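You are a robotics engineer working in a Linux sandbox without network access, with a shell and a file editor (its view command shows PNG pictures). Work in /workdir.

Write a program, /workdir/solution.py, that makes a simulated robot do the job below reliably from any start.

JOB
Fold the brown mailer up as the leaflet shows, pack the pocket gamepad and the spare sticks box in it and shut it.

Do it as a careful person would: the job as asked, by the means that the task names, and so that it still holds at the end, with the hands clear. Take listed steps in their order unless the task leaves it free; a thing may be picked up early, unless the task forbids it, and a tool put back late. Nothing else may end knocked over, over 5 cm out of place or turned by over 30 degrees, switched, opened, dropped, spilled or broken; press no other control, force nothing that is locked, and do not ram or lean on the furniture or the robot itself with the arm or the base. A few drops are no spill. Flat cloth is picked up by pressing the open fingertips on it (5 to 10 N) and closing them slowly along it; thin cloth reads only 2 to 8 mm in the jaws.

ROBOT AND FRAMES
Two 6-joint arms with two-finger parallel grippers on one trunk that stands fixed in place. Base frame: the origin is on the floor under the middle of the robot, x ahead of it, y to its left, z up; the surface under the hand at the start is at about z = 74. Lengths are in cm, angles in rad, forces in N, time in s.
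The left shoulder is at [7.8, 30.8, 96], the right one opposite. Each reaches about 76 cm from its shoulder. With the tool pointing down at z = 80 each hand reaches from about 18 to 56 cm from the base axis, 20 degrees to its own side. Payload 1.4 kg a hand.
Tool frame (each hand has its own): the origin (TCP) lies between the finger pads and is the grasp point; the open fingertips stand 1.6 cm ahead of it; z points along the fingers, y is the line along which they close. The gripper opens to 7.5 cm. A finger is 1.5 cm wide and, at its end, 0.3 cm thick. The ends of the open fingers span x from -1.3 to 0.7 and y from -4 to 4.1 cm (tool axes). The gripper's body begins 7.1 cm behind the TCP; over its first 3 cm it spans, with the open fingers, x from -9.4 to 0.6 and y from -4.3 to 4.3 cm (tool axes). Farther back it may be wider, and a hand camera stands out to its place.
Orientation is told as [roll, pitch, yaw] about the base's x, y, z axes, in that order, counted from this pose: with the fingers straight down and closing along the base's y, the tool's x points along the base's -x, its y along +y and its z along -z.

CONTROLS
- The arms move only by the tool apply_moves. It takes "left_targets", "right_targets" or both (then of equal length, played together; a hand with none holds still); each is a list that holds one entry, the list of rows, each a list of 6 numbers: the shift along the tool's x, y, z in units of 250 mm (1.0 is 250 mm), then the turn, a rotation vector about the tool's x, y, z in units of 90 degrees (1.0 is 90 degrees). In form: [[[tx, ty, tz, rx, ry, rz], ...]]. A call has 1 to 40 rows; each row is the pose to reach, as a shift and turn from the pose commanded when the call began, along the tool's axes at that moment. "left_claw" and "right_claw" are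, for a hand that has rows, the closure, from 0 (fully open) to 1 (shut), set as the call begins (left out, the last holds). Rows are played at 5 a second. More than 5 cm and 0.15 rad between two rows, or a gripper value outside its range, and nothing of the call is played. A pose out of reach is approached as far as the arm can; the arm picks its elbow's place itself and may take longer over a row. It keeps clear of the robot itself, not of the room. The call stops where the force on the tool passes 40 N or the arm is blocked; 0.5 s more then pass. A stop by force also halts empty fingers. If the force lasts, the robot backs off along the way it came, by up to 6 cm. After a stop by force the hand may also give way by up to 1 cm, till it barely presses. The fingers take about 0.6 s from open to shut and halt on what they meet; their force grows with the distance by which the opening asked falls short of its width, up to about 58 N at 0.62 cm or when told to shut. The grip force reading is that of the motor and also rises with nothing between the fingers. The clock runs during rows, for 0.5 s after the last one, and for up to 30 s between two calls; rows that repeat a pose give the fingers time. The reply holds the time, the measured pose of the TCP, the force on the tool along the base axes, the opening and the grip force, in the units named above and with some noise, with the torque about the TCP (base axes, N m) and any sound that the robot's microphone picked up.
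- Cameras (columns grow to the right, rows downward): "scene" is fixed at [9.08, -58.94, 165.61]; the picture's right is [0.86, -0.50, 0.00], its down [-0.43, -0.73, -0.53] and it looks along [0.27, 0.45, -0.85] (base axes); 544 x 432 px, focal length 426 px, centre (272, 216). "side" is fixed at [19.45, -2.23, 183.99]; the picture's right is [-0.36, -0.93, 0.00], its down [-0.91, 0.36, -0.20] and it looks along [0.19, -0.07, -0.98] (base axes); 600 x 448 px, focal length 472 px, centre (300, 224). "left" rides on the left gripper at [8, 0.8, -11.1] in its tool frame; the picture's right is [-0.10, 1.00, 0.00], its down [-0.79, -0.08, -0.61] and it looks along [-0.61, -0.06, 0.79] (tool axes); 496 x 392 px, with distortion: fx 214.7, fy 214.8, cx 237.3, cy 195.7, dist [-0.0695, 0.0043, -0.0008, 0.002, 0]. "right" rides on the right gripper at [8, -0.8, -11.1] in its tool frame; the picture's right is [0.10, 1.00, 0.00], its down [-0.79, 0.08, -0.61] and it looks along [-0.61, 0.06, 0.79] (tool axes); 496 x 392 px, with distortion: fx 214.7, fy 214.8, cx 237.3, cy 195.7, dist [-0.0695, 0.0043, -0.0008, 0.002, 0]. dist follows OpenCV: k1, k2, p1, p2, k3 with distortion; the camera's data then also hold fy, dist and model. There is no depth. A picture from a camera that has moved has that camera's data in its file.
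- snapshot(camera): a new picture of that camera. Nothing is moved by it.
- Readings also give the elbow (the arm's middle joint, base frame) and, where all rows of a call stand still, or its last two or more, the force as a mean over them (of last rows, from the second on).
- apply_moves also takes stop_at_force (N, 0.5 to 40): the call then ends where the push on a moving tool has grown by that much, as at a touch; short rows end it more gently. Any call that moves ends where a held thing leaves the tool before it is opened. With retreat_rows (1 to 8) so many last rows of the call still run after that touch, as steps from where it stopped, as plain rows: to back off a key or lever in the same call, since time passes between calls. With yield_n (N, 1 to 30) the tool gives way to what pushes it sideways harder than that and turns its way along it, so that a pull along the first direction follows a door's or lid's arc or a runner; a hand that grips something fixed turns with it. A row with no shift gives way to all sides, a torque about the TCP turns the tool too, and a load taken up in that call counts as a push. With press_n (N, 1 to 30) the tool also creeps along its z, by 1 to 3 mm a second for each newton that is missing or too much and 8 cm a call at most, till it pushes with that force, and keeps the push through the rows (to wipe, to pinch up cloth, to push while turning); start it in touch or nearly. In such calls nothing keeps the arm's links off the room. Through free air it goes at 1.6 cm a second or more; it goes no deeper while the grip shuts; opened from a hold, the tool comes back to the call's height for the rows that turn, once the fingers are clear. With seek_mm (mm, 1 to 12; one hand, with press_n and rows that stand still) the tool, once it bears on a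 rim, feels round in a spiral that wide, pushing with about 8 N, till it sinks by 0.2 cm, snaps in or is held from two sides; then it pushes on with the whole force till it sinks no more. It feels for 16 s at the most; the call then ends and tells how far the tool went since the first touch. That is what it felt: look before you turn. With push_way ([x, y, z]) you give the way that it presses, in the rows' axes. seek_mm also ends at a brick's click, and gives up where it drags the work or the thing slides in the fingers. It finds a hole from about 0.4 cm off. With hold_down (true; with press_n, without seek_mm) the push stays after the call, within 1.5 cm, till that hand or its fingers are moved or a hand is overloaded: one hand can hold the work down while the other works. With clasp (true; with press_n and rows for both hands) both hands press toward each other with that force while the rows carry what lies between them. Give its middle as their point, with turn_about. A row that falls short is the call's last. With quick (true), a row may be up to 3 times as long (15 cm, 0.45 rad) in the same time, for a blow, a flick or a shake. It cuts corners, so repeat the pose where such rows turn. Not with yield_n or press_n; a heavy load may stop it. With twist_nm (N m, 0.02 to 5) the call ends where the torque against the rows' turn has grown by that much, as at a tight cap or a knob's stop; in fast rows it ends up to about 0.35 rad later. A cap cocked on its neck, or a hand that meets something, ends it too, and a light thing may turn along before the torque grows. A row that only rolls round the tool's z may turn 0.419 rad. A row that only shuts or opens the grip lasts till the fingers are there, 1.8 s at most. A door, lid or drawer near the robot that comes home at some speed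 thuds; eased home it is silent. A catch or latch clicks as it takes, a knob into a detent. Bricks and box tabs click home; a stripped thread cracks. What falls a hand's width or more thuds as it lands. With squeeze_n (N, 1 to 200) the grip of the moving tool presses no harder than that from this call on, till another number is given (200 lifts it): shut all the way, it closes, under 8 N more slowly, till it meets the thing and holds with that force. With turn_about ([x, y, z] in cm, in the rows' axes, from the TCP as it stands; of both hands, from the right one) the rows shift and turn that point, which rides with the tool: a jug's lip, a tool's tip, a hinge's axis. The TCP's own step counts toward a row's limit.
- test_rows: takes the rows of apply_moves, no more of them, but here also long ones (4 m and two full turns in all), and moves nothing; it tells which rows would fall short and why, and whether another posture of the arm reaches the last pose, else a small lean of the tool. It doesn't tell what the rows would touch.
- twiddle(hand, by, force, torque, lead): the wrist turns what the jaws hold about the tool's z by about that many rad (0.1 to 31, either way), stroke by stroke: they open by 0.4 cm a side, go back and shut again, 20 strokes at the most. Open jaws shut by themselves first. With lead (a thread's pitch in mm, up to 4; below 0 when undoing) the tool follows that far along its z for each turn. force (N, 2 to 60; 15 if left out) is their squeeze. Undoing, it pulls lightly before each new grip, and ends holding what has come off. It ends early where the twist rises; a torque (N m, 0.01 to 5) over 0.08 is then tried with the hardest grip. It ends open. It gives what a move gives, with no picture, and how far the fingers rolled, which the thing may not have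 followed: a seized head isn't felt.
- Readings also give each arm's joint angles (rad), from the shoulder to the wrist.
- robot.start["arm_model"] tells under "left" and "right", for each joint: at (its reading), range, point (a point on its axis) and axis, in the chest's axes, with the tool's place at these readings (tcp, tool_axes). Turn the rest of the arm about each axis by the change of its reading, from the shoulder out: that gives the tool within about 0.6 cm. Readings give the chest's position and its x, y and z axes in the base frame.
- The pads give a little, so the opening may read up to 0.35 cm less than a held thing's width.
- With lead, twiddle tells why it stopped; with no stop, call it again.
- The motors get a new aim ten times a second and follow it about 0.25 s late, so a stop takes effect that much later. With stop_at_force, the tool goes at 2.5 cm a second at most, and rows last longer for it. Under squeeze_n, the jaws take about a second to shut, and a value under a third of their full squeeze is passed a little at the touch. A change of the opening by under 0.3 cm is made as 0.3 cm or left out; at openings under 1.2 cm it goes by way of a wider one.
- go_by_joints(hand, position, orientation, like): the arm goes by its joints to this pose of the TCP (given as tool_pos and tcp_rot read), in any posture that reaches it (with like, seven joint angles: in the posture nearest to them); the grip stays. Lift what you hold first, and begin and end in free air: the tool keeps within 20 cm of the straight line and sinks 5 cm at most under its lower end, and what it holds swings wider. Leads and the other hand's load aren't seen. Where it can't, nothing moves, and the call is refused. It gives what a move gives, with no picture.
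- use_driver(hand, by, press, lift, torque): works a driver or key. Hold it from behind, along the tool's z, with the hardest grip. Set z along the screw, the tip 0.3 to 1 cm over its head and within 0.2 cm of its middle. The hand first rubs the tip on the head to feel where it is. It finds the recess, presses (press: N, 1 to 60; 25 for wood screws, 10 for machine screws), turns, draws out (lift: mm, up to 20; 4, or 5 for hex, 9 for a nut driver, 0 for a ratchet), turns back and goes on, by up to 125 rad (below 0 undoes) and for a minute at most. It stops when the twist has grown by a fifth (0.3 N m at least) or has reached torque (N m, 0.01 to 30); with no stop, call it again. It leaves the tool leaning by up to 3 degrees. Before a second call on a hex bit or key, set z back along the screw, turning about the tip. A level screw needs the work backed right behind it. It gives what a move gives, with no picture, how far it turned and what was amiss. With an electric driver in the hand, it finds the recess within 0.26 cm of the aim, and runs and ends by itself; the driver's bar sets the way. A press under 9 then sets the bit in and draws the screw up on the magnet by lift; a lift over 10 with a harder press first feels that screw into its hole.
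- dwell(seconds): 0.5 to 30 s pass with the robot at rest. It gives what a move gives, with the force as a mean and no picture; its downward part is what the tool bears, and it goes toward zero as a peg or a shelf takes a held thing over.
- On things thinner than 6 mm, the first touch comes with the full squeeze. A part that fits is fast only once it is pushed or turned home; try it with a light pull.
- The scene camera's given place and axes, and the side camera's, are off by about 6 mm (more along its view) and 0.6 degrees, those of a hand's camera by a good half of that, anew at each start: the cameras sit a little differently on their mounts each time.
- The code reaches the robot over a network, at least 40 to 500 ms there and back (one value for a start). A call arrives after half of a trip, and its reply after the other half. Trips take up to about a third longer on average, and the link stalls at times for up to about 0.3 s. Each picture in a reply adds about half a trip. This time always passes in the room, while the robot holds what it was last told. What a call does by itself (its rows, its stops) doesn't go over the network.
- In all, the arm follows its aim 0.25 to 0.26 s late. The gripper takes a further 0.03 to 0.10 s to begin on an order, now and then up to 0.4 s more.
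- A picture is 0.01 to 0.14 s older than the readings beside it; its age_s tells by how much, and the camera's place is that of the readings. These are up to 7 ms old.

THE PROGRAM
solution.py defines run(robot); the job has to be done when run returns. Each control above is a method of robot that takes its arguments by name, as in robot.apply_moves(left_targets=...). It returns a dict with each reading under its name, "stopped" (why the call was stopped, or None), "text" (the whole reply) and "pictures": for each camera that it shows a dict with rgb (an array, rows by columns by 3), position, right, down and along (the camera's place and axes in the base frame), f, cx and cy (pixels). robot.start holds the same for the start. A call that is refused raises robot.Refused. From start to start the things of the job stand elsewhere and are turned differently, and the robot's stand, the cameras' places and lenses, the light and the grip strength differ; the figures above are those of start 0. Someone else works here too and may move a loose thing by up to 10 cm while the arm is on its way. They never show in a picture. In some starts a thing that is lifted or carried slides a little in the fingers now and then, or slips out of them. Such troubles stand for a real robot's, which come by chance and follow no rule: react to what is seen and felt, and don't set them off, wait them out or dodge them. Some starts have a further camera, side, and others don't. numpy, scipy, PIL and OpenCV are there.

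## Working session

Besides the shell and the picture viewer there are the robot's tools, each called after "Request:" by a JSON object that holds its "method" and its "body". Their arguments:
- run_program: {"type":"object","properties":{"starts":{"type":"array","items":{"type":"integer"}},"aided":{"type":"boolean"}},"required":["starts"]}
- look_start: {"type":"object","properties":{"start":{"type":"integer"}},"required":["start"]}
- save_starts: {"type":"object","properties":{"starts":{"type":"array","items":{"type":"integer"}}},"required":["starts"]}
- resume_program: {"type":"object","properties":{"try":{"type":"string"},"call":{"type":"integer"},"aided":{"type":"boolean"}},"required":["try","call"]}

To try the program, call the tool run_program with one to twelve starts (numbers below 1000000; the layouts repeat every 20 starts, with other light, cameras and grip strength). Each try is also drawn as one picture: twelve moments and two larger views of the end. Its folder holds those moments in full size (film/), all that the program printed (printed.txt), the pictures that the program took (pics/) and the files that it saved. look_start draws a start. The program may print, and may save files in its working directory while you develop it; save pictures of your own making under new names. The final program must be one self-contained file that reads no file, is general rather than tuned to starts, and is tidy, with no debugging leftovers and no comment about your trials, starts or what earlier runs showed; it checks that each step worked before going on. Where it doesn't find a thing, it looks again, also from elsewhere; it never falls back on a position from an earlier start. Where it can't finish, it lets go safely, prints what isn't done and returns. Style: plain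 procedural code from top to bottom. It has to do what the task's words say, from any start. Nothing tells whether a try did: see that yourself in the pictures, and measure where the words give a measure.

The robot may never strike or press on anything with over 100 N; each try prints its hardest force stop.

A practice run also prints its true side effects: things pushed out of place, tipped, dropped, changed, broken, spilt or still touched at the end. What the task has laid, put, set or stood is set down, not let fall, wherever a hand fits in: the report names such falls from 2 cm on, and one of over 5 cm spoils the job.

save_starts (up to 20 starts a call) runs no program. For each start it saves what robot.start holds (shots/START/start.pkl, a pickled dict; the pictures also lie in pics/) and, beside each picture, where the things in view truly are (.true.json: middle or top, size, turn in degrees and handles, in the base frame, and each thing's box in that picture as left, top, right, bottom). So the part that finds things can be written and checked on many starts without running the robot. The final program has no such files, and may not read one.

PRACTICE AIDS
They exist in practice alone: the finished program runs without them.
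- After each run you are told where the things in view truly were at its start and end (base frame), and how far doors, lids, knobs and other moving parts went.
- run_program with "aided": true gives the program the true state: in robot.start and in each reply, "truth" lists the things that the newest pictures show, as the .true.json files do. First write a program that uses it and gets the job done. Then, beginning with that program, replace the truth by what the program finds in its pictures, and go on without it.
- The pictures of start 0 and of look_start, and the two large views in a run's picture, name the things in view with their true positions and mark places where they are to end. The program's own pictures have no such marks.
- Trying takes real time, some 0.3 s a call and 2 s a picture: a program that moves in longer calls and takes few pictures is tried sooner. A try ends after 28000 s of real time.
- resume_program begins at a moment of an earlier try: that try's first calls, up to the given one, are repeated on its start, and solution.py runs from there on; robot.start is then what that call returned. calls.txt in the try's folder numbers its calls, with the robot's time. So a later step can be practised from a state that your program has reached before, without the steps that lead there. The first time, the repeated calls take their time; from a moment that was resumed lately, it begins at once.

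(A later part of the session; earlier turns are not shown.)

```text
truly, at the end (base frame, cm): brown mailer middle [27.3, 9.7, 74.1], turned -103.0 degrees; pocket gamepad middle [41.6, 34.6, 74.8], turned 82.0 degrees; brown mailer inside top [27.6, 9.6, 74.3], turned -103.0 degrees; spare sticks box middle [40.7, -21.1, 75.0], turned -69.0 degrees; brown mailer left inner wall middle [31.6, 29.1, 74.1], turned to 0.0 degrees (shut 90.0, open 0.0); brown mailer left wall top middle [30.8, 25.8, 74.1], turned to 0.0 degrees (shut 90.0, open 0.0); brown mailer right inner wall middle [22.9, -9.7, 74.1], turned to 0.0 degrees (shut 90.0, open 0.0); brown mailer left outer wall middle [30.1, 22.4, 74.1], turned to -0.0 degrees (shut 90.0, open 0.0); brown mailer right wall top middle [23.7, -6.4, 74.1], turned to 0.0 degrees (shut 90.0, open 0.0); brown mailer left back ear middle [38.3, 19.5, 74.1], turned to 0.0 degrees (shut 90.0, open 0.0); brown mailer right back ear middle [33.1, -3.9, 74.1], turned to 0.0 degrees (shut 90.0, open 0.0); brown mailer right outer wall middle [24.4, -3.0, 74.1], turned to -0.0 degrees (shut 90.0, open 0.0); brown mailer left front ear middle [21.4, 23.3, 74.1], turned to -0.0 degrees (shut 90.0, open 0.0); brown mailer right lid wing middle [41.9, -4.8, 74.1], turned to 0.0 degrees (shut 90.0, open 0.0); brown mailer left lid wing middle [46.7, 16.7, 74.1], turned to 0.0 degrees (shut 90.0, open 0.0); duster middle [55.5, 35.8, 76.1], its own corners [[52.3, 32.1, 74.1], [59.0, 26.8, 74.1], [50.4, 30.6, 74.1], [62.3, 39.4, 74.1]], 18% lying open
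truly, parts that move: brown mailer right outer wall turns from 90 (shut) to 0 (open) degrees: -0 at the start, -0 to -0 on the way, -0 at the end; brown mailer right wall top turns from 90 (shut) to 0 (open) degrees: 0 at the start, 0 to 0 on the way, 0 at the end; brown mailer right back ear turns from 90 (shut) to 0 (open) degrees: 0 at the start, 0 to 0 on the way, 0 at the end; brown mailer right inner wall turns from 90 (shut) to 0 (open) degrees: 0 at the start, 0 to 0 on the way, 0 at the end; brown mailer left wall top turns from 90 (shut) to 0 (open) degrees: 0 at the start, 0 to 0 on the way, 0 at the end; brown mailer left inner wall turns from 90 (shut) to 0 (open) degrees: 0 at the start, 0 to 0 on the way, 0 at the end; brown mailer left outer wall turns from 90 (shut) to 0 (open) degrees: -0 at the start, -0 to -0 on the way, -0 at the end; brown mailer right front ear turns from 90 (shut) to 0 (open) degrees: -0 at the start, -0 to -0 on the way, -0 at the end
The job isn't done: there is no room to move the gamepad out of the way

start 4: the program ran to its end; ended at 560 s after 367 calls; force stops 0; side effects: none; picture: runs/059_start4/film.png
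truly, at the start (base frame, cm): brown mailer middle [36.6, 8.2, 74.1], turned -95.0 degrees; pocket gamepad middle [54.1, 38.7, 74.8], turned 122.0 degrees; brown mailer inside top [36.9, 8.1, 74.3], turned -95.0 degrees; spare sticks box middle [49.7, -18.0, 75.0], turned -78.0 degrees; brown mailer left front ear middle [29.0, 20.9, 74.1], turned to -0.0 degrees (shut 90.0, open 0.0); battery cell middle [51.3, -39.4, 74.9], turned -90.0 degrees; brown mailer front wall middle [27.8, 8.9, 74.1], turned to 0.0 degrees (shut 90.0, open 0.0); brown mailer left outer wall middle [37.7, 21.1, 74.1], turned to -0.0 degrees (shut 90.0, open 0.0); brown mailer left wall top middle [38.0, 24.6, 74.1], turned to 0.0 degrees (shut 90.0, open 0.0); lower shell middle [53.0, -57.0, 75.8], turned -90.0 degrees; battery cell middle [55.3, -39.4, 74.9], turned -90.0 degrees; brown mailer left inner wall middle [38.3, 28.0, 74.1], turned to 0.0 degrees (shut 90.0, open 0.0); inner parts tray middle [56.5, -39.4, 74.4], turned -90.0 degrees; speaker middle [58.7, -39.4, 74.9], turned -90.0 degrees; brown mailer left back ear middle [46.2, 19.4, 74.1], turned to 0.0 degrees (shut 90.0, open 0.0); brown mailer back wall middle [45.3, 7.4, 74.1], turned to -0.0 degrees (shut 90.0, open 0.0)
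truly, at the end (base frame, cm): brown mailer middle [26.4, 7.4, 74.1], turned -116.0 degrees; pocket gamepad middle [54.1, 38.7, 74.8], turned 122.0 degrees; brown mailer inside top [26.7, 7.2, 74.3], turned -116.0 degrees; spare sticks box middle [49.7, -18.0, 75.0], turned -78.0 degrees; brown mailer right lid wing middle [27.9, -5.6, 85.9], turned to -1.7 degrees (shut 90.0, open 0.0); brown mailer left wall top middle [32.3, 19.8, 79.4], turned to 44.0 degrees (shut 90.0, open 0.0); brown mailer left lid wing middle [37.3, 14.3, 85.9], turned to 0.0 degrees (shut 90.0, open 0.0); brown mailer left inner wall middle [31.0, 17.1, 80.7], turned to 65.8 degrees (shut 90.0, open 0.0); brown mailer right back ear middle [25.5, -2.9, 77.5], turned to 85.9 degrees (shut 90.0, open 0.0); brown mailer left outer wall middle [31.5, 18.0, 76.6], turned to 51.1 degrees (shut 90.0, open 0.0); brown mailer right inner wall middle [17.8, -10.6, 74.3], turned to 0.3 degrees (shut 90.0, open 0.0); brown mailer left front ear middle [27.4, 17.8, 77.5], turned to 81.8 degrees (shut 90.0, open 0.0); brown mailer right wall top middle [19.3, -7.5, 74.2], turned to 0.3 degrees (shut 90.0, open 0.0); brown mailer left back ear middle [33.8, 14.5, 77.5], turned to 85.8 degrees (shut 90.0, open 0.0); brown mailer right outer wall middle [20.8, -4.4, 74.2], turned to 0.8 degrees (shut 90.0, open 0.0); brown mailer tuck flap middle [32.9, 4.2, 94.1], turned to 0.9 degrees (shut 90.0, open 0.0)
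truly, parts that move: brown mailer left front ear turns from 90 (shut) to 0 (open) degrees: -0 at the start, -25.5 to 145.6 on the way, 81.8 at the end; brown mailer front wall turns from 90 (shut) to 0 (open) degrees: 0 at the start, 0 to 145.8 on the way, 82.4 at the end; brown mailer left outer wall turns from 90 (shut) to 0 (open) degrees: -0 at the start, -0 to 90.4 on the way, 51.1 at the end; brown mailer left wall top turns from 90 (shut) to 0 (open) degrees: 0 at the start, 0 to 80.3 on the way, 44 at the end; brown mailer left inner wall turns from 90 (shut) to 0 (open) degrees: 0 at the start, 0 to 112.1 on the way, 65.8 at the end; brown mailer left back ear turns from 90 (shut) to 0 (open) degrees: 0 at the start, -1.8 to 152.2 on the way, 85.8 at the end; brown mailer back wall turns from 90 (shut) to 0 (open) degrees: -0 at the start, -0 to 94.4 on the way, 82.1 at the end; brown mailer right front ear turns from 90 (shut) to 0 (open) degrees: -0 at the start, -25.5 to 146.6 on the way, 81.5 at the end
stage 3 slide the mailer within reach took 2
latch the left side wall: left hand out of reach, approached as far as the arm can: row 1 (row 1: the arm would meet the robot's body; short by 0.8 cm and 0.017 rad); trying again
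latch the left side wall: left hand out of reach, approached as far as the arm can: row 2 (row 2: the arm would meet the robot's body; short by 0.8 cm and 0.017 rad); trying again
latch the left side wall: left hand out of reach, approached as far as the arm can: row 8 (row 8: the arm would meet the robot's body; short by 0.4 cm and 0.052 rad); trying again
latch the left side wall: left hand out of reach, approached as far as the arm can: row 1 (row 1: the arm would meet the robot's body; short by 1.1 cm and 0.035 rad); trying again
latch the left side wall: left hand out of reach, approached as far as the arm can: row 1 (row 1: the arm would meet the robot's body; short by 1.2 cm and 0.035 rad); trying again
latch the left side wall: left hand out of reach, approached as far as the arm can: row 1 (row 1: the arm would meet the robot's body; short by 1.4 cm and 0.052 rad); trying again
The job isn't done: couldn't latch the left side wall

start 7: the program ran to its end; ended at 52 s after 56 calls; force stops 0; side effects: none; picture: runs/059_start7/film.png
truly, at the start (base frame, cm): brown mailer middle [24.5, 4.5, 74.1], turned -97.0 degrees; pocket gamepad middle [39.0, 28.8, 74.8], turned -94.0 degrees; brown mailer inside top [24.9, 4.5, 74.3], turned -97.0 degrees; spare sticks box middle [42.5, -26.8, 75.0], turned -122.0 degrees; brown mailer right back ear middle [31.7, -8.4, 74.1], turned to 0.0 degrees (shut 90.0, open 0.0); brown mailer left back ear middle [34.5, 15.5, 74.1], turned to 0.0 degrees (shut 90.0, open 0.0); brown mailer left lid wing middle [43.1, 13.5, 74.1], turned to 0.0 degrees (shut 90.0, open 0.0); brown mailer right lid wing middle [40.6, -8.4, 74.1], turned to 0.0 degrees (shut 90.0, open 0.0); brown mailer right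 outer wall middle [23.0, -8.4, 74.1], turned to -0.0 degrees (shut 90.0, open 0.0); brown mailer left outer wall middle [26.0, 17.5, 74.1], turned to -0.0 degrees (shut 90.0, open 0.0); brown mailer right wall top middle [22.6, -11.8, 74.1], turned to 0.0 degrees (shut 90.0, open 0.0); brown mailer left wall top middle [26.4, 20.9, 74.1], turned to 0.0 degrees (shut 90.0, open 0.0); brown mailer back wall middle [33.2, 3.5, 74.1], turned to -0.0 degrees (shut 90.0, open 0.0); brown mailer left inner wall middle [26.7, 24.3, 74.1], turned to 0.0 degrees (shut 90.0, open 0.0); brown mailer right inner wall middle [22.2, -15.3, 74.1], turned to 0.0 degrees (shut 90.0, open 0.0); brown mailer lid middle [41.8, 2.6, 74.1], turned to -0.0 degrees (shut 90.0, open 0.0)
truly, at the end (base frame, cm): brown mailer middle [24.5, 4.5, 74.1], turned -97.0 degrees; pocket gamepad middle [39.0, 28.8, 74.8], turned -94.0 degrees; brown mailer inside top [24.9, 4.5, 74.3], turned -97.0 degrees; spare sticks box middle [42.5, -26.8, 75.0], turned -122.0 degrees; brown mailer right inner wall middle [22.2, -15.3, 74.1], turned to 0.0 degrees (shut 90.0, open 0.0); brown mailer left inner wall middle [26.7, 24.3, 74.1], turned to 0.0 degrees (shut 90.0, open 0.0); brown mailer right wall top middle [22.6, -11.8, 74.1], turned to 0.0 degrees (shut 90.0, open 0.0); brown mailer right back ear middle [31.7, -8.4, 74.1], turned to 0.0 degrees (shut 90.0, open 0.0); brown mailer left wall top middle [26.4, 20.9, 74.1], turned to 0.0 degrees (shut 90.0, open 0.0); brown mailer right outer wall middle [23.0, -8.4, 74.1], turned to -0.0 degrees (shut 90.0, open 0.0); brown mailer left back ear middle [34.5, 15.5, 74.1], turned to 0.0 degrees (shut 90.0, open 0.0); brown mailer left outer wall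 middle [26.0, 17.5, 74.1], turned to -0.0 degrees (shut 90.0, open 0.0); brown mailer right lid wing middle [40.6, -8.4, 74.1], turned to 0.0 degrees (shut 90.0, open 0.0); brown mailer left lid wing middle [43.1, 13.5, 74.1], turned to 0.0 degrees (shut 90.0, open 0.0); brown mailer right front ear middle [14.5, -6.4, 74.1], turned to -0.0 degrees (shut 90.0, open 0.0); brown mailer left front ear middle [17.2, 17.4, 74.1], turned to -0.0 degrees (shut 90.0, open 0.0)
truly, parts that move: brown mailer right back ear turns from 90 (shut) to 0 (open) degrees: 0 at the start, 0 to 0 on the way, 0 at the end; brown mailer left back ear turns from 90 (shut) to 0 (open) degrees: 0 at the start, 0 to 0 on the way, 0 at the end; brown mailer left lid wing turns from 90 (shut) to 0 (open) degrees: 0 at the start, 0 to 0 on the way, 0 at the end; brown mailer right lid wing turns from 90 (shut) to 0 (open) degrees: 0 at the start, 0 to 0 on the way, 0 at the end; brown mailer right outer wall turns from 90 (shut) to 0 (open) degrees: -0 at the start, -0 to -0 on the way, -0 at the end; brown mailer left outer wall turns from 90 (shut) to 0 (open) degrees: -0 at the start, -0 to -0 on the way, -0 at the end; brown mailer right wall top turns from 90 (shut) to 0 (open) degrees: 0 at the start, 0 to 0 on the way, 0 at the end; brown mailer left wall top turns from 90 (shut) to 0 (open) degrees: 0 at the start, 0 to 0 on the way, 0 at the end
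The job isn't done: there is no room to move the gamepad out of the way

start 9: the program ran to its end; ended at 685 s after 392 calls; force stops 2, the hardest at 40 N; side effects: none; picture: runs/059_start9/film.png
truly, at the start (base frame, cm): brown mailer middle [33.0, -2.5, 74.1], turned -67.0 degrees; pocket gamepad middle [54.3, 24.2, 74.8], turned 72.0 degrees; brown mailer inside top [33.3, -2.4, 74.3], turned -67.0 degrees; spare sticks box middle [53.6, -34.3, 75.0], turned -108.0 degrees; brown mailer left outer wall middle [27.9, 9.5, 74.1], turned to -0.0 degrees (shut 90.0, open 0.0); brown mailer left back ear middle [36.3, 11.9, 74.1], turned to 0.0 degrees (shut 90.0, open 0.0); brown mailer left wall top middle [26.6, 12.7, 74.1], turned to 0.0 degrees (shut 90.0, open 0.0); brown mailer left inner wall middle [25.2, 15.8, 74.1], turned to 0.0 degrees (shut 90.0, open 0.0); brown mailer back wall middle [41.1, 0.9, 74.1], turned to -0.0 degrees (shut 90.0, open 0.0); brown mailer left front ear middle [20.3, 5.2, 74.1], turned to -0.0 degrees (shut 90.0, open 0.0); brown mailer left lid wing middle [44.8, 14.4, 74.1], turned to 0.0 degrees (shut 90.0, open 0.0); brown mailer front wall middle [24.9, -5.9, 74.1], turned to 0.0 degrees (shut 90.0, open 0.0); brown mailer lid middle [49.0, 4.2, 74.1], turned to -0.0 degrees (shut 90.0, open 0.0); battery cell middle [51.3, -49.4, 74.9], turned -90.0 degrees; brown mailer right back ear middle [45.6, -10.2, 74.1], turned to 0.0 degrees (shut 90.0, open 0.0); brown mailer right outer wall middle [38.0, -14.5, 74.1], turned to -0.0 degrees (shut 90.0, open 0.0)
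truly, at the end (base frame, cm): brown mailer middle [30.1, 19.7, 79.9], turned -108.0 degrees; pocket gamepad middle [55.9, 25.8, 74.8], turned 81.0 degrees; brown mailer inside top [30.2, 19.7, 79.5], turned -108.0 degrees; spare sticks box middle [53.6, -34.3, 75.0], turned -108.0 degrees; brown mailer left front ear middle [35.9, 28.2, 83.5], turned to 82.2 degrees (shut 90.0, open 0.0); brown mailer left outer wall middle [36.1, 30.3, 80.0], turned to 49.2 degrees (shut 90.0, open 0.0); brown mailer left wall top middle [39.3, 31.3, 80.2], turned to 41.6 degrees (shut 90.0, open 0.0); brown mailer left inner wall middle [40.2, 28.2, 80.4], turned to 60.4 degrees (shut 90.0, open 0.0); brown mailer front wall middle [32.5, 19.0, 86.1], turned to 84.5 degrees (shut 90.0, open 0.0); brown mailer left back ear middle [36.5, 27.7, 76.6], turned to 86.3 degrees (shut 90.0, open 0.0); brown mailer right inner wall middle [24.0, 0.8, 80.0], turned to 1.1 degrees (shut 90.0, open 0.0); brown mailer left lid wing middle [45.3, 26.2, 74.3], turned to 0.6 degrees (shut 90.0, open 0.0); brown mailer back wall middle [33.6, 18.5, 74.2], turned to 84.4 degrees (shut 90.0, open 0.0); brown mailer right wall top middle [24.9, 4.1, 80.0], turned to 1.1 degrees (shut 90.0, open 0.0); brown mailer lid middle [41.8, 15.8, 74.4], turned to 1.4 degrees (shut 90.0, open 0.0); brown mailer right front ear middle [29.7, 9.6, 83.7], turned to 83.6 degrees (shut 90.0, open 0.0)
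truly, parts that move: brown mailer left outer wall turns from 90 (shut) to 0 (open) degrees: -0 at the start, -0.2 to 90.3 on the way, 49.2 at the end; brown mailer left back ear turns from 90 (shut) to 0 (open) degrees: 0 at the start, -6.4 to 153.2 on the way, 86.3 at the end; brown mailer left wall top turns from 90 (shut) to 0 (open) degrees: 0 at the start, -0.9 to 83.1 on the way, 41.6 at the end; brown mailer left inner wall turns from 90 (shut) to 0 (open) degrees: 0 at the start, -0.1 to 109.4 on the way, 60.4 at the end; brown mailer back wall turns from 90 (shut) to 0 (open) degrees: -0 at the start, -0 to 93.9 on the way, 84.4 at the end; brown mailer left front ear turns from 90 (shut) to 0 (open) degrees: -0 at the start, -25.9 to 145.5 on the way, 82.2 at the end; brown mailer left lid wing turns from 90 (shut) to 0 (open) degrees: 0 at the start, -0.9 to 0.6 on the way, 0.6 at the end; brown mailer front wall turns from 90 (shut) to 0 (open) degrees: 0 at the start, 0 to 146 on the way, 84.5 at the end
stage 3 slide the mailer within reach took 4
lift the back wall: stopped in row 1 (right hand): the force on the tool passed its limit at 40 N (the readings are from after the stop); the commanded pose is now the measured one; trying again
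stage 4 lift the back wall took 2
stage 6 slide the mailer within reach took 2
stage 7 lift the front wall took 2
fold the front wall up: stopped in row 4 (left hand): the force on the tool passed its limit at 40 N (the readings are from after the stop); the commanded pose is now the measured one; trying again
stage 8 fold the front wall up took 2
stage 9 fold the back wall up took 2
latch the left side wall: left hand out of reach, approached as far as the arm can: row 2 (row 2: the arm would meet the robot's body; short by 0.7 cm and 0.017 rad); trying again
latch the left side wall: the lid isn't in the hand; trying again
latch the left side wall: the lid isn't in the hand; trying again
latch the left side wall: the lid isn't in the hand; trying again
latch the left side wall: the lid isn't in the hand; trying again
latch the left side wall: the lid isn't in the hand; trying again
The job isn't done: couldn't latch the left side wall

start 10: the program ran to its end; ended at 546 s after 338 calls; force stops 0; side effects: none; picture: runs/059_start10/film.png
truly, at the start (base frame, cm): brown mailer middle [34.0, 16.7, 74.1], turned -83.0 degrees; pocket gamepad middle [45.3, 39.8, 74.8], turned -54.0 degrees; brown mailer inside top [34.4, 16.8, 74.3], turned -83.0 degrees; spare sticks box middle [47.5, -12.3, 75.0], turned -97.0 degrees; battery cell middle [46.3, -34.4, 74.9], turned -90.0 degrees; battery cell middle [50.3, -34.4, 74.9], turned -90.0 degrees; inner parts tray middle [51.5, -34.4, 74.4], turned -90.0 degrees; lower shell middle [48.1, -52.0, 75.8], turned -90.0 degrees; speaker middle [53.7, -34.4, 74.9], turned -90.0 degrees; rumble motor middle [57.1, -37.0, 75.4], turned -90.0 degrees; rumble motor middle [57.1, -31.8, 75.4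], turned -90.0 degrees; brown mailer left inner wall middle [31.7, 36.5, 74.1], turned to 0.0 degrees (shut 90.0, open 0.0); brown mailer left wall top middle [32.1, 33.1, 74.1], turned to 0.0 degrees (shut 90.0, open 0.0); direction pad middle [46.7, -66.9, 75.4], turned -90.0 degrees; brown mailer left front ear middle [24.0, 27.6, 74.1], turned to -0.0 degrees (shut 90.0, open 0.0); brown mailer left outer wall middle [32.5, 29.6, 74.1], turned to -0.0 degrees (shut 90.0, open 0.0)
truly, at the end (base frame, cm): brown mailer middle [33.4, 7.3, 74.1], turned -97.0 degrees; pocket gamepad middle [45.3, 39.8, 74.8], turned -54.0 degrees; brown mailer inside top [33.8, 7.3, 74.3], turned -97.0 degrees; spare sticks box middle [49.2, -18.2, 75.0], turned -97.0 degrees; brown mailer right lid wing middle [38.5, -4.4, 86.0], turned to 1.5 degrees (shut 90.0, open 0.0); brown mailer left lid wing middle [41.0, 17.5, 86.0], turned to 0.4 degrees (shut 90.0, open 0.0); brown mailer left wall top middle [34.5, 16.8, 80.6], turned to 73.1 degrees (shut 90.0, open 0.0); brown mailer right inner wall middle [31.1, -12.5, 74.2], turned to 0.6 degrees (shut 90.0, open 0.0); brown mailer right wall top middle [31.5, -9.1, 74.2], turned to 0.6 degrees (shut 90.0, open 0.0); brown mailer left outer wall middle [34.6, 17.1, 77.3], turned to 89.7 degrees (shut 90.0, open 0.0); brown mailer left front ear middle [31.0, 17.2, 77.5], turned to 89.5 degrees (shut 90.0, open 0.0); brown mailer left inner wall middle [34.5, 16.4, 77.5], turned to 105.9 degrees (shut 90.0, open 0.0); brown mailer left back ear middle [37.9, 16.4, 77.4], turned to 89.5 degrees (shut 90.0, open 0.0); brown mailer right back ear middle [35.7, -2.8, 77.4], turned to 84.3 degrees (shut 90.0, open 0.0); brown mailer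 right outer wall middle [31.9, -5.6, 74.2], turned to 0.0 degrees (shut 90.0, open 0.0); brown mailer right front ear middle [28.8, -2.1, 77.4], turned to 81.1 degrees (shut 90.0, open 0.0)
truly, parts that move: brown mailer left inner wall turns from 90 (shut) to 0 (open) degrees: 0 at the start, -0.1 to 112.6 on the way, 105.9 at the end; brown mailer left wall top turns from 90 (shut) to 0 (open) degrees: 0 at the start, 0 to 82.2 on the way, 73.1 at the end; brown mailer left front ear turns from 90 (shut) to 0 (open) degrees: -0 at the start, -27 to 144.6 on the way, 89.5 at the end; brown mailer left outer wall turns from 90 (shut) to 0 (open) degrees: -0 at the start, -0.1 to 90.4 on the way, 89.7 at the end; brown mailer right inner wall turns from 90 (shut) to 0 (open) degrees: 0 at the start, 0 to 1 on the way, 0.6 at the end; brown mailer right wall top turns from 90 (shut) to 0 (open) degrees: 0 at the start, -0.9 to 0.8 on the way, 0.6 at the end; brown mailer right front ear turns from 90 (shut) to 0 (open) degrees: -0 at the start, -27 to 144.6 on the way, 81.1 at the end; brown mailer right outer wall turns from 90 (shut) to 0 (open) degrees: -0 at the start, -0 to 2.1 on the way, 0 at the end
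stage 3 slide the mailer within reach took 2
lift the back wall: stopped in row 19 (left hand): the arm was blocked (hand on something outside); the commanded pose is now the measured one; trying again
stage 6 slide the mailer within reach took 2
The job isn't done: couldn't latch the left side wall

start 12: the program ran to its end; ended at 63 s after 56 calls; force stops 0; side effects: none; picture: runs/059_start12/film.png
truly, at the start (base frame, cm): brown mailer middle [32.8, -0.5, 74.1], turned -87.0 degrees; pocket gamepad middle [43.8, 21.8, 74.8], turned -158.0 degrees; brown mailer inside top [33.2, -0.5, 74.3], turned -87.0 degrees; spare sticks box middle [45.4, -32.0, 75.0], turned -119.0 degrees; brown mailer right wall top middle [33.5, -17.0, 74.1], turned to 0.0 degrees (shut 90.0, open 0.0); brown mailer right inner wall middle [33.6, -20.4, 74.1], turned to 0.0 degrees (shut 90.0, open 0.0); brown mailer left wall top middle [32.0, 15.9, 74.1], turned to 0.0 degrees (shut 90.0, open 0.0); brown mailer right outer wall middle [33.3, -13.5, 74.1], turned to -0.0 degrees (shut 90.0, open 0.0); brown mailer left inner wall middle [31.9, 19.4, 74.1], turned to 0.0 degrees (shut 90.0, open 0.0); brown mailer left outer wall middle [32.2, 12.5, 74.1], turned to -0.0 degrees (shut 90.0, open 0.0); brown mailer left back ear middle [40.9, 11.8, 74.1], turned to 0.0 degrees (shut 90.0, open 0.0); brown mailer right back ear middle [41.9, -12.1, 74.1], turned to 0.0 degrees (shut 90.0, open 0.0); brown mailer right front ear middle [24.6, -12.9, 74.1], turned to -0.0 degrees (shut 90.0, open 0.0); brown mailer left front ear middle [23.6, 11.1, 74.1], turned to -0.0 degrees (shut 90.0, open 0.0); brown mailer left lid wing middle [49.8, 11.3, 74.1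], turned to 0.0 degrees (shut 90.0, open 0.0); brown mailer right lid wing middle [50.7, -10.8, 74.1], turned to 0.0 degrees (shut 90.0, open 0.0)
truly, at the end (base frame, cm): brown mailer middle [32.8, -0.5, 74.1], turned -87.0 degrees; pocket gamepad middle [43.8, 21.8, 74.8], turned -158.0 degrees; brown mailer inside top [33.2, -0.5, 74.3], turned -87.0 degrees; spare sticks box middle [45.4, -32.0, 75.0], turned -119.0 degrees; brown mailer right inner wall middle [33.6, -20.4, 74.1], turned to 0.0 degrees (shut 90.0, open 0.0); brown mailer left inner wall middle [31.9, 19.4, 74.1], turned to 0.0 degrees (shut 90.0, open 0.0); brown mailer right wall top middle [33.5, -17.0, 74.1], turned to 0.0 degrees (shut 90.0, open 0.0); brown mailer left wall top middle [32.0, 15.9, 74.1], turned to 0.0 degrees (shut 90.0, open 0.0); brown mailer left outer wall middle [32.2, 12.5, 74.1], turned to -0.0 degrees (shut 90.0, open 0.0); brown mailer right outer wall middle [33.3, -13.5, 74.1], turned to -0.0 degrees (shut 90.0, open 0.0); brown mailer right front ear middle [24.6, -12.9, 74.1], turned to -0.0 degrees (shut 90.0, open 0.0); brown mailer left front ear middle [23.6, 11.1, 74.1], turned to -0.0 degrees (shut 90.0, open 0.0); brown mailer left back ear middle [40.9, 11.8, 74.1], turned to 0.0 degrees (shut 90.0, open 0.0); brown mailer right back ear middle [41.9, -12.1, 74.1], turned to 0.0 degrees (shut 90.0, open 0.0); brown mailer left lid wing middle [49.8, 11.3, 74.1], turned to 0.0 degrees (shut 90.0, open 0.0); brown mailer right lid wing middle [50.7, -10.8, 74.1], turned to 0.0 degrees (shut 90.0, open 0.0)
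truly, parts that move: brown mailer right wall top turns from 90 (shut) to 0 (open) degrees: 0 at the start, 0 to 0 on the way, 0 at the end; brown mailer right inner wall turns from 90 (shut) to 0 (open) degrees: 0 at the start, 0 to 0 on the way, 0 at the end; brown mailer left wall top turns from 90 (shut) to 0 (open) degrees: 0 at the start, 0 to 0 on the way, 0 at the end; brown mailer right outer wall turns from 90 (shut) to 0 (open) degrees: -0 at the start, -0 to -0 on the way, -0 at the end; brown mailer left inner wall turns from 90 (shut) to 0 (open) degrees: 0 at the start, 0 to 0 on the way, 0 at the end; brown mailer left outer wall turns from 90 (shut) to 0 (open) degrees: -0 at the start, -0 to -0 on the way, -0 at the end; brown mailer left back ear turns from 90 (shut) to 0 (open) degrees: 0 at the start, 0 to 0 on the way, 0 at the end; brown mailer right back ear turns from 90 (shut) to 0 (open) degrees: 0 at the start, 0 to 0 on the way, 0 at the end
The job isn't done: there is no room to move the gamepad out of the way

start 13: the program ran to its end; ended at 771 s after 425 calls; force stops 1, the hardest at 40 N; side effects: none; picture: runs/059_start13/film.png
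truly, at the start (base frame, cm): brown mailer middle [40.9, 4.9, 74.1], turned -94.0 degrees; pocket gamepad middle [54.0, 25.6, 74.8], turned 118.0 degrees; brown mailer inside top [41.3, 4.9, 74.3], turned -94.0 degrees; spare sticks box middle [54.8, -21.9, 75.0], turned -82.0 degrees; brown mailer left inner wall middle [42.4, 24.7, 74.1], turned to 0.0 degrees (shut 90.0, open 0.0); battery cell middle [56.3, -44.4, 74.9], turned -90.0 degrees; brown mailer left front ear middle [33.2, 17.5, 74.1], turned to -0.0 degrees (shut 90.0, open 0.0); brown mailer left wall top middle [42.2, 21.3, 74.1], turned to 0.0 degrees (shut 90.0, open 0.0); brown mailer left outer wall middle [41.9, 17.8, 74.1], turned to -0.0 degrees (shut 90.0, open 0.0); battery cell middle [60.3, -44.4, 74.9], turned -90.0 degrees; brown mailer right inner wall middle [39.4, -15.0, 74.1], turned to 0.0 degrees (shut 90.0, open 0.0); inner parts tray middle [61.5, -44.4, 74.4], turned -90.0 degrees; lower shell middle [58.0, -62.0, 75.8], turned -90.0 degrees; brown mailer right wall top middle [39.6, -11.6, 74.1], turned to 0.0 degrees (shut 90.0, open 0.0); speaker middle [63.7, -44.4, 74.9], turned -90.0 degrees
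truly, at the end (base frame, cm): brown mailer middle [36.7, 1.2, 74.1], turned -93.0 degrees; pocket gamepad middle [38.0, 1.8, 75.1], turned 88.0 degrees; brown mailer inside top [37.1, 1.2, 74.3], turned -93.0 degrees; spare sticks box middle [38.0, 0.3, 77.0], turned -92.0 degrees; brown mailer right wall top middle [36.3, -8.3, 80.4], turned to 93.6 degrees (shut 90.0, open 0.0); brown mailer left wall top middle [37.1, 10.7, 80.5], turned to 80.2 degrees (shut 90.0, open 0.0); brown mailer right outer wall middle [36.3, -8.6, 77.3], turned to 89.6 degrees (shut 90.0, open 0.0); brown mailer right front ear middle [33.1, -8.2, 77.2], turned to 89.5 degrees (shut 90.0, open 0.0); brown mailer right lid wing middle [36.4, -7.5, 77.9], turned to 90.7 degrees (shut 90.0, open 0.0); brown mailer right inner wall middle [36.3, -7.9, 77.3], turned to 85.7 degrees (shut 90.0, open 0.0); brown mailer right back ear middle [39.4, -8.4, 77.1], turned to 89.5 degrees (shut 90.0, open 0.0); brown mailer left outer wall middle [37.1, 11.1, 77.3], turned to 89.6 degrees (shut 90.0, open 0.0); brown mailer left front ear middle [33.9, 10.9, 77.2], turned to 89.5 degrees (shut 90.0, open 0.0); brown mailer left inner wall middle [37.1, 10.3, 77.5], turned to 99.1 degrees (shut 90.0, open 0.0); brown mailer left lid wing middle [37.2, 9.8, 77.9], turned to 92.7 degrees (shut 90.0, open 0.0); brown mailer left back ear middle [40.2, 10.6, 77.1], turned to 89.5 degrees (shut 90.0, open 0.0)
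truly, parts that move: brown mailer left inner wall turns from 90 (shut) to 0 (open) degrees: 0 at the start, 0 to 106.9 on the way, 99.1 at the end; brown mailer left front ear turns from 90 (shut) to 0 (open) degrees: -0 at the start, -24.7 to 149.6 on the way, 89.5 at the end; brown mailer left wall top turns from 90 (shut) to 0 (open) degrees: 0 at the start, 0 to 90.6 on the way, 80.2 at the end; brown mailer left outer wall turns from 90 (shut) to 0 (open) degrees: -0 at the start, -0 to 90.4 on the way, 89.6 at the end; brown mailer right inner wall turns from 90 (shut) to 0 (open) degrees: 0 at the start, -0.1 to 104.4 on the way, 85.7 at the end; brown mailer right wall top turns from 90 (shut) to 0 (open) degrees: 0 at the start, -0.9 to 98.2 on the way, 93.6 at the end; brown mailer right front ear turns from 90 (shut) to 0 (open) degrees: -0 at the start, -24.7 to 145.3 on the way, 89.5 at the end; brown mailer right outer wall turns from 90 (shut) to 0 (open) degrees: -0 at the start, -0.1 to 90.3 on the way, 89.6 at the end
stage 3 slide the mailer within reach took 2
stage 6 slide the mailer within reach took 2
fold the front wall up: stopped in row 4 (right hand): the force on the tool passed its limit at 40 N (the readings are from after the stop); the commanded pose is now the measured one; trying again
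stage 8 fold the front wall up took 2
The mailer is folded, packed and shut.

start 15: the program ran to its end; ended at 50 s after 56 calls; force stops 0; side effects: none; picture: runs/059_start15/film.png
truly, at the start (base frame, cm): brown mailer middle [28.4, -1.4, 74.1], turned -58.0 degrees; pocket gamepad middle [43.1, 25.2, 74.8], turned -94.0 degrees; brown mailer inside top [28.7, -1.2, 74.3], turned -58.0 degrees; spare sticks box middle [43.7, -27.6, 75.0], turned -105.0 degrees; brown mailer right inner wall middle [38.8, -18.4, 74.1], turned to 0.0 degrees (shut 90.0, open 0.0); brown mailer left back ear middle [29.4, 13.3, 74.1], turned to 0.0 degrees (shut 90.0, open 0.0); brown mailer right wall top middle [37.0, -15.5, 74.1], turned to 0.0 degrees (shut 90.0, open 0.0); brown mailer back wall middle [35.9, 3.2, 74.1], turned to -0.0 degrees (shut 90.0, open 0.0); brown mailer right outer wall middle [35.2, -12.5, 74.1], turned to -0.0 degrees (shut 90.0, open 0.0); brown mailer left lid wing middle [37.4, 17.1, 74.1], turned to 0.0 degrees (shut 90.0, open 0.0); brown mailer lid middle [43.2, 7.7, 74.1], turned to -0.0 degrees (shut 90.0, open 0.0); brown mailer left outer wall middle [21.5, 9.6, 74.1], turned to -0.0 degrees (shut 90.0, open 0.0); brown mailer right front ear middle [27.3, -16.2, 74.1], turned to -0.0 degrees (shut 90.0, open 0.0); brown mailer left wall top middle [19.7, 12.6, 74.1], turned to 0.0 degrees (shut 90.0, open 0.0); brown mailer right back ear middle [42.0, -7.1, 74.1], turned to 0.0 degrees (shut 90.0, open 0.0); brown mailer left inner wall middle [17.9, 15.5, 74.1], turned to 0.0 degrees (shut 90.0, open 0.0)
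truly, at the end (base frame, cm): brown mailer middle [28.4, -1.4, 74.1], turned -58.0 degrees; pocket gamepad middle [43.1, 25.2, 74.8], turned -94.0 degrees; brown mailer inside top [28.7, -1.2, 74.3], turned -58.0 degrees; spare sticks box middle [43.7, -27.6, 75.0], turned -105.0 degrees; brown mailer right inner wall middle [38.8, -18.4, 74.1], turned to 0.0 degrees (shut 90.0, open 0.0); brown mailer left back ear middle [29.4, 13.3, 74.1], turned to 0.0 degrees (shut 90.0, open 0.0); brown mailer right wall top middle [37.0, -15.5, 74.1], turned to 0.0 degrees (shut 90.0, open 0.0); brown mailer left lid wing middle [37.4, 17.1, 74.1], turned to 0.0 degrees (shut 90.0, open 0.0); brown mailer right outer wall middle [35.2, -12.5, 74.1], turned to -0.0 degrees (shut 90.0, open 0.0); brown mailer right front ear middle [27.3, -16.2, 74.1], turned to -0.0 degrees (shut 90.0, open 0.0); brown mailer left inner wall middle [17.9, 15.5, 74.1], turned to 0.0 degrees (shut 90.0, open 0.0); brown mailer left wall top middle [19.7, 12.6, 74.1], turned to 0.0 degrees (shut 90.0, open 0.0); brown mailer left outer wall middle [21.5, 9.6, 74.1], turned to -0.0 degrees (shut 90.0, open 0.0); brown mailer right back ear middle [42.0, -7.1, 74.1], turned to 0.0 degrees (shut 90.0, open 0.0); brown mailer back wall middle [35.9, 3.2, 74.1], turned to -0.0 degrees (shut 90.0, open 0.0); brown mailer lid middle [43.2, 7.7, 74.1], turned to -0.0 degrees (shut 90.0, open 0.0)
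truly, parts that move: brown mailer right inner wall turns from 90 (shut) to 0 (open) degrees: 0 at the start, 0 to 0 on the way, 0 at the end; brown mailer left back ear turns from 90 (shut) to 0 (open) degrees: 0 at the start, 0 to 0 on the way, 0 at the end; brown mailer right wall top turns from 90 (shut) to 0 (open) degrees: 0 at the start, 0 to 0 on the way, 0 at the end; brown mailer back wall turns from 90 (shut) to 0 (open) degrees: -0 at the start, -0 to -0 on the way, -0 at the end; brown mailer right outer wall turns from 90 (shut) to 0 (open) degrees: -0 at the start, -0 to -0 on the way, -0 at the end; brown mailer left lid wing turns from 90 (shut) to 0 (open) degrees: 0 at the start, 0 to 0 on the way, 0 at the end; brown mailer lid turns from 90 (shut) to 0 (open) degrees: -0 at the start, -0 to -0 on the way, -0 at the end; brown mailer left outer wall turns from 90 (shut) to 0 (open) degrees: -0 at the start, -0 to -0 on the way, -0 at the end
The job isn't done: there is no room to move the gamepad out of the way

start 16: the program ran to its end; ended at 492 s after 312 calls; force stops 0; side effects: none; picture: runs/059_start16/film.png
truly, at the start (base frame, cm): brown mailer middle [42.1, 11.4, 74.1], turned -109.0 degrees; pocket gamepad middle [57.1, 39.0, 74.8], turned -34.0 degrees; brown mailer inside top [42.5, 11.3, 74.3], turned -109.0 degrees; spare sticks box middle [58.4, -20.0, 75.0], turned -87.0 degrees; battery cell middle [56.3, -39.4, 74.9], turned -90.0 degrees; battery cell middle [60.3, -39.4, 74.9], turned -90.0 degrees; brown mailer left front ear middle [37.9, 25.6, 74.1], turned to -0.0 degrees (shut 90.0, open 0.0); inner parts tray middle [61.5, -39.4, 74.4], turned -90.0 degrees; lower shell middle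 [58.1, -57.0, 75.8], turned -90.0 degrees; speaker middle [63.7, -39.4, 74.9], turned -90.0 degrees; brown mailer right inner wall middle [35.5, -7.4, 74.1], turned to 0.0 degrees (shut 90.0, open 0.0); brown mailer left inner wall middle [48.7, 30.2, 74.1], turned to 0.0 degrees (shut 90.0, open 0.0); brown mailer left wall top middle [47.6, 27.0, 74.1], turned to 0.0 degrees (shut 90.0, open 0.0); rumble motor middle [67.1, -42.0, 75.4], turned -90.0 degrees; brown mailer left outer wall middle [46.4, 23.7, 74.1], turned to -0.0 degrees (shut 90.0, open 0.0); rumble motor middle [67.1, -36.8, 75.4], turned -90.0 degrees
truly, at the end (base frame, cm): brown mailer middle [33.1, 6.7, 74.1], turned -95.0 degrees; pocket gamepad middle [57.1, 39.0, 74.8], turned -34.0 degrees; brown mailer inside top [33.5, 6.7, 74.3], turned -95.0 degrees; spare sticks box middle [58.4, -20.0, 75.0], turned -87.0 degrees; brown mailer left wall top middle [34.2, 20.5, 79.4], turned to 27.3 degrees (shut 90.0, open 0.0); brown mailer left lid wing middle [41.4, 17.1, 85.8], turned to -1.1 degrees (shut 90.0, open 0.0); brown mailer left inner wall middle [34.0, 17.8, 81.1], turned to 74.4 degrees (shut 90.0, open 0.0); brown mailer right lid wing middle [39.6, -4.9, 85.9], turned to 1.2 degrees (shut 90.0, open 0.0); brown mailer left outer wall middle [34.1, 18.5, 76.6], turned to 51.3 degrees (shut 90.0, open 0.0); brown mailer left front ear middle [30.3, 16.9, 77.5], turned to 80.6 degrees (shut 90.0, open 0.0); brown mailer right inner wall middle [31.5, -13.1, 74.3], turned to 0.4 degrees (shut 90.0, open 0.0); brown mailer left back ear middle [37.5, 16.0, 77.5], turned to 87.1 degrees (shut 90.0, open 0.0); brown mailer right wall top middle [31.8, -9.7, 74.2], turned to 0.6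 degrees (shut 90.0, open 0.0); brown mailer right back ear middle [36.0, -3.2, 77.5], turned to 87.2 degrees (shut 90.0, open 0.0); brown mailer right outer wall middle [32.1, -6.2, 74.2], turned to 0.3 degrees (shut 90.0, open 0.0); brown mailer right front ear middle [28.7, -2.8, 77.5], turned to 83.0 degrees (shut 90.0, open 0.0)
truly, parts that move: brown mailer left front ear turns from 90 (shut) to 0 (open) degrees: -0 at the start, -24.7 to 142.5 on the way, 80.6 at the end; brown mailer right inner wall turns from 90 (shut) to 0 (open) degrees: 0 at the start, 0 to 0.9 on the way, 0.4 at the end; brown mailer left inner wall turns from 90 (shut) to 0 (open) degrees: 0 at the start, -0.1 to 130 on the way, 74.4 at the end; brown mailer left wall top turns from 90 (shut) to 0 (open) degrees: 0 at the start, 0 to 73.3 on the way, 27.3 at the end; brown mailer left outer wall turns from 90 (shut) to 0 (open) degrees: -0 at the start, -0.1 to 91.1 on the way, 51.3 at the end; brown mailer right wall top turns from 90 (shut) to 0 (open) degrees: 0 at the start, -0.8 to 0.7 on the way, 0.6 at the end; brown mailer right outer wall turns from 90 (shut) to 0 (open) degrees: -0 at the start, -0 to 2.6 on the way, 0.3 at the end; brown mailer right front ear turns from 90 (shut) to 0 (open) degrees: -0 at the start, -24.7 to 148.2 on the way, 83 at the end
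stage 3 slide the mailer within reach took 2
The job isn't done: couldn't latch the left side wall

start 18: the program ran to its end; ended at 617 s after 390 calls; force stops 7, the hardest at 42 N; side effects: none; picture: runs/059_start18/film.png
truly, at the start (base frame, cm): brown mailer middle [28.4, 1.3, 74.1], turned -125.0 degrees; pocket gamepad middle [43.6, 31.4, 74.8], turned -162.0 degrees; brown mailer inside top [28.8, 1.1, 74.3], turned -125.0 degrees; spare sticks box middle [47.0, -27.1, 75.0], turned -96.0 degrees; brown mailer right back ear middle [28.6, -13.5, 74.1], turned to 0.0 degrees (shut 90.0, open 0.0); brown mailer back wall middle [35.6, -3.7, 74.1], turned to -0.0 degrees (shut 90.0, open 0.0); brown mailer right outer wall middle [20.9, -9.3, 74.1], turned to -0.0 degrees (shut 90.0, open 0.0); brown mailer right lid wing middle [36.4, -17.8, 74.1], turned to 0.0 degrees (shut 90.0, open 0.0); brown mailer lid middle [42.7, -8.7, 74.1], turned to -0.0 degrees (shut 90.0, open 0.0); brown mailer right wall top middle [18.9, -12.1, 74.1], turned to 0.0 degrees (shut 90.0, open 0.0); brown mailer right inner wall middle [17.0, -15.0, 74.1], turned to 0.0 degrees (shut 90.0, open 0.0); brown mailer right front ear middle [14.4, -3.5, 74.1], turned to -0.0 degrees (shut 90.0, open 0.0); brown mailer front wall middle [21.3, 6.4, 74.1], turned to 0.0 degrees (shut 90.0, open 0.0); brown mailer left back ear middle [42.4, 6.1, 74.1], turned to 0.0 degrees (shut 90.0, open 0.0); brown mailer tuck flap middle [49.5, -13.5, 74.1], turned to -0.0 degrees (shut 90.0, open 0.0); brown mailer left lid wing middle [49.1, 0.3, 74.1], turned to 0.0 degrees (shut 90.0, open 0.0)
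truly, at the end (base frame, cm): brown mailer middle [36.8, -3.1, 74.2], turned -107.0 degrees; pocket gamepad middle [50.1, 30.4, 74.8], turned 79.0 degrees; brown mailer inside top [37.2, -3.2, 74.3], turned -107.0 degrees; spare sticks box middle [49.1, -27.6, 75.0], turned -95.0 degrees; brown mailer right inner wall middle [30.9, -22.1, 74.2], turned to 0.1 degrees (shut 90.0, open 0.0); brown mailer left front ear middle [34.1, 10.2, 77.1], turned to -10.7 degrees (shut 90.0, open 0.0); brown mailer left inner wall middle [42.6, 15.9, 74.2], turned to -0.0 degrees (shut 90.0, open 0.0); brown mailer right wall top middle [31.9, -18.9, 74.2], turned to -0.2 degrees (shut 90.0, open 0.0); brown mailer left wall top middle [41.6, 12.6, 74.2], turned to 0.1 degrees (shut 90.0, open 0.0); brown mailer right outer wall middle [32.9, -15.5, 74.2], turned to 0.0 degrees (shut 90.0, open 0.0); brown mailer left outer wall middle [40.6, 9.3, 74.2], turned to 0.0 degrees (shut 90.0, open 0.0); brown mailer right back ear middle [41.1, -17.0, 75.7], turned to 0.1 degrees (shut 90.0, open 0.0); brown mailer right front ear middle [27.0, -12.6, 77.1], turned to -10.7 degrees (shut 90.0, open 0.0); brown mailer right lid wing middle [48.7, -18.3, 80.1], turned to 0.1 degrees (shut 90.0, open 0.0); brown mailer left back ear middle [48.1, 5.9, 75.8], turned to 2.9 degrees (shut 90.0, open 0.0); brown mailer left lid wing middle [55.2, 2.7, 80.1], turned to -0.7 degrees (shut 90.0, open 0.0)
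truly, parts that move: brown mailer right back ear turns from 90 (shut) to 0 (open) degrees: 0 at the start, 0 to 0.1 on the way, 0.1 at the end; brown mailer back wall turns from 90 (shut) to 0 (open) degrees: -0 at the start, -0 to 80.5 on the way, 31 at the end; brown mailer right outer wall turns from 90 (shut) to 0 (open) degrees: -0 at the start, -0.1 to 0.9 on the way, 0 at the end; brown mailer right lid wing turns from 90 (shut) to 0 (open) degrees: 0 at the start, 0 to 0.1 on the way, 0.1 at the end; brown mailer lid turns from 90 (shut) to 0 (open) degrees: -0 at the start, -3.7 to 6 on the way, -0.5 at the end; brown mailer right wall top turns from 90 (shut) to 0 (open) degrees: 0 at the start, -1 to 0.6 on the way, -0.2 at the end; brown mailer right inner wall turns from 90 (shut) to 0 (open) degrees: 0 at the start, 0 to 1.1 on the way, 0.1 at the end; brown mailer right front ear turns from 90 (shut) to 0 (open) degrees: -0 at the start, -27.9 to 1.4 on the way, -10.7 at the end
stage 3 slide the mailer within reach took 6
stage 5 raise the lid took 2
stage 6 slide the mailer within reach took 2
lift the front wall: stopped in row 4 (left hand): the force on the tool passed its limit at 40 N (the readings are from after the stop); the commanded pose is now the measured one; trying again
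stage 7 lift the front wall took 2
fold the front wall up: stopped in row 3 (right hand): the force on the tool passed its limit at 40 N (the readings are from after the stop); the commanded pose is now the measured one; trying again
fold the front wall up: stopped in row 16 (right hand): the force on the tool passed its limit at 40 N (the readings are from after the stop); the commanded pose is now the measured one; trying again
stage 8 fold the front wall up took 3
fold the back wall up: the left hand can't reach [56. 12. 89.]; trying again
fold the back wall up: the left hand can't reach [56. 12. 89.]; trying again
fold the back wall up: the left hand can't reach [57. 12. 89.]; trying again
fold the back wall up: the left hand can't reach [57. 12. 89.]; trying again
fold the back wall up: the left hand can't reach [57. 13. 89.]; trying again
fold the back wall up: the left hand can't reach [56.  9. 89.]; trying again
The job isn't done: couldn't fold the back wall up
```

```bash
cd /workdir; cut -c1-220 runs/059_start13/log.txt | grep -E "STAGE|LOOK|THING|CAL|PLACES|TRY [2-9]"
```

```text
  CAL 18 residual 0.94 (40.81,4.84,-4.03) (-0.09,-0.06,-0.03)
  PLACES (31.0,0.6,0.0) (36.5,0.6,0.0)
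STAGE 1 move the gamepad out of the way call 54
  THING gamepad [15, 16, 17] near=False floor=0.0 -> (54.0,25.6,120.0) true (54.0,25.6,74.8,118.0,0.0)
STAGE 2 move the sticks box out of the way call 54
  THING sticks box [15, 16, 17] near=False floor=0.0 -> (55.0,-21.9,97.0) true (54.8,-21.9,75.0,-82.0,0.0)
STAGE 3 slide the mailer within reach call 54
  LOOK [18, 19] share 0.99 box (32.6,1.5,0.1) err (-0.09,-0.07,0.14) back=0/0 front=7/0 FIXfront
  TRY 2
  LOOK [20, 21] share 1.00 box (31.2,0.9,1.3) err (-0.03,-0.13,0.29) back=0/0 front=5/0 FIXfront
STAGE 4 lift the back wall call 78
  LOOK [22, 23] share 0.99 box (30.5,1.1,0.7) err (-0.02,0.02,0.72) back=0/9 front=36/0 FIXfront FIXback
STAGE 5 raise the lid call 90
  LOOK [24, 25] share 0.99 box (30.2,1.7,4.5) err (-0.17,-0.22,0.47) back=45/43 front=9/0 FIXfront
STAGE 6 slide the mailer within reach call 104
  LOOK [26, 27] share 0.99 box (35.5,0.8,2.3) err (-0.11,-0.05,0.27) back=40/43 front=2/0
  TRY 2
  LOOK [28, 29] share 0.99 box (35.9,0.8,1.3) err (-0.21,-0.01,0.31) back=40/40 front=1/0
STAGE 7 lift the front wall call 126
  LOOK [30, 31] share 0.99 box (36.2,0.7,1.1) err (-0.10,0.03,0.13) back=41/40 front=15/17
STAGE 8 fold the front wall up call 140
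  LOOK [32, 33] share 0.98 box (36.8,1.1,-1.9) err (-0.14,0.00,0.13) back=40/39 front=12/14
  TRY 2
  LOOK [34, 35] share 0.99 box (37.3,1.2,-3.5) err (-0.14,-0.07,0.45) back=40/39 front=155/83 FIXfrontL FIXfrontR FIXfront
STAGE 9 fold the back wall up call 172
  LOOK [36, 37] share 0.98 box (37.5,1.5,-3.2) err (0.05,0.04,-0.16) back=80/79 front=84/82
STAGE 10 fold the right ears in call 186
  LOOK [38] share 0.99 box (37.2,1.7,-2.4) err (-0.10,0.12,0.59) back=90/88 front=83/82
  LOOK [39] share 0.99 box (37.2,1.7,-2.6) err (0.00,-0.04,0.41) back=90/88 backR=89/87 front=76/76 frontR=87/82
STAGE 11 fold the left ears in call 205
  LOOK [40, 41] share 0.99 box (37.0,1.6,-2.2) err (0.02,-0.10,-0.20) back=82/80 front=76/76
  LOOK [42] share 0.99 box (37.0,1.5,-2.9) err (0.16,-0.13,1.05) back=90/87 front=75/76
  LOOK [43] share 0.99 box (37.0,1.5,-2.6) err (0.16,-0.07,0.44) back=90/87 backL=87/87 front=73/74 frontL=87/84
STAGE 12 latch the left side wall call 232
  LOOK [44] share 0.97 box (37.8,0.5,-4.4) err (0.43,-0.57,-0.42) innerL=90/99 lid=2/3 outerL=100/90 topL=100/80 FIXBOX FIXinnerL FIXtopL FIXouterL FIXfront
STAGE 13 latch the right side wall call 255
  LOOK [45, 46] share 0.99 box (37.0,0.9,-4.2) err (0.02,-0.19,0.82) lid=0/1
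  LOOK [47] share 0.99 box (36.9,1.0,-3.8) err (0.00,-0.12,0.18) lid=0/1
  LOOK [48] share 0.99 box (37.3,1.5,-2.3) err (0.28,0.08,0.68) innerR=90/97 lid=0/1 outerR=119/90 topR=90/82 FIXouterR
STAGE 14 let go of the lid call 291
  LOOK [49, 50] share 0.98 box (36.9,1.4,-2.0) err (0.20,-0.05,1.04) lid=1/1
STAGE 15 pack the gamepad call 299
  THING gamepad [49, 50] near=True floor=0.3 -> None true (54.0,25.6,74.8,118.0,0.0)
  THING gamepad [49, 50] near=False floor=0.0 -> None true (54.0,25.6,74.8,118.0,0.0)
  THING gamepad [51, 52] near=False floor=0.0 -> (53.7,25.7,116.2) true (54.0,25.6,74.8,118.0,0.0)
  THING gamepad [53] near=True floor=0.0 -> (53.9,26.0,119.3) true (54.0,25.6,74.8,118.0,0.0)
  LOOK [54, 55] share 0.88 box (36.9,1.5,-1.2) err (0.10,0.07,0.79) lid=1/-0
  THING gamepad [54, 55] near=True floor=0.3 -> (37.9,1.9,90.0) true (37.9,2.0,75.1,89.0,0.0)
STAGE 16 pack the sticks box call 320
  THING sticks box [54, 55] near=True floor=2.0 -> None true (54.8,-21.9,75.0,-82.0,0.0)
  THING sticks box [54, 55] near=False floor=0.0 -> None true (54.8,-21.9,75.0,-82.0,0.0)
  THING sticks box [56, 57] near=False floor=0.0 -> (55.0,-21.8,98.9) true (54.8,-21.9,75.0,-82.0,0.0)
  THING sticks box [58] near=True floor=0.0 -> (54.9,-21.6,98.5) true (54.8,-21.9,75.0,-82.0,0.0)
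  LOOK [59, 60] share 0.85 box (36.9,1.3,-2.0) err (0.10,-0.06,0.04) lid=0/-0
  THING sticks box [59, 60] near=True floor=2.0 -> (38.2,0.1,90.0) true (37.9,0.4,77.0,-92.0,3.0)
STAGE 17 fold the lid's left wing call 341
  LOOK [61] share 0.84 box (36.9,1.0,-2.0) err (0.10,-0.37,0.04) lid=-0/-0
  LOOK [62] share 0.83 box (36.9,1.0,-2.0) err (0.10,-0.26,0.04) lid=-1/-2 wingL=89/93
STAGE 18 fold the lid's right wing call 365
  LOOK [63, 64] share 0.84 box (36.9,1.4,-2.0) err (0.10,0.12,0.04) lid=-1/-2
  LOOK [65] share 0.87 box (37.0,1.4,-1.8) err (0.16,0.12,0.22) lid=-1/-2
  LOOK [66] share 0.85 box (36.9,1.6,-1.0) err (0.20,0.31,0.97) lid=-2/-2 wingR=92/91
STAGE 19 fold the tuck call 395
  LOOK [67] share 0.84 box (36.8,1.5,-2.0) err (-0.02,0.19,0.04) lid=-17/-17 tuck=57/59
STAGE 20 shut the lid call 407
  LOOK [68, 69] share 0.94 box (36.8,1.0,-2.3) err (0.08,-0.21,0.68) lid=91/91 tuck=90/88
```

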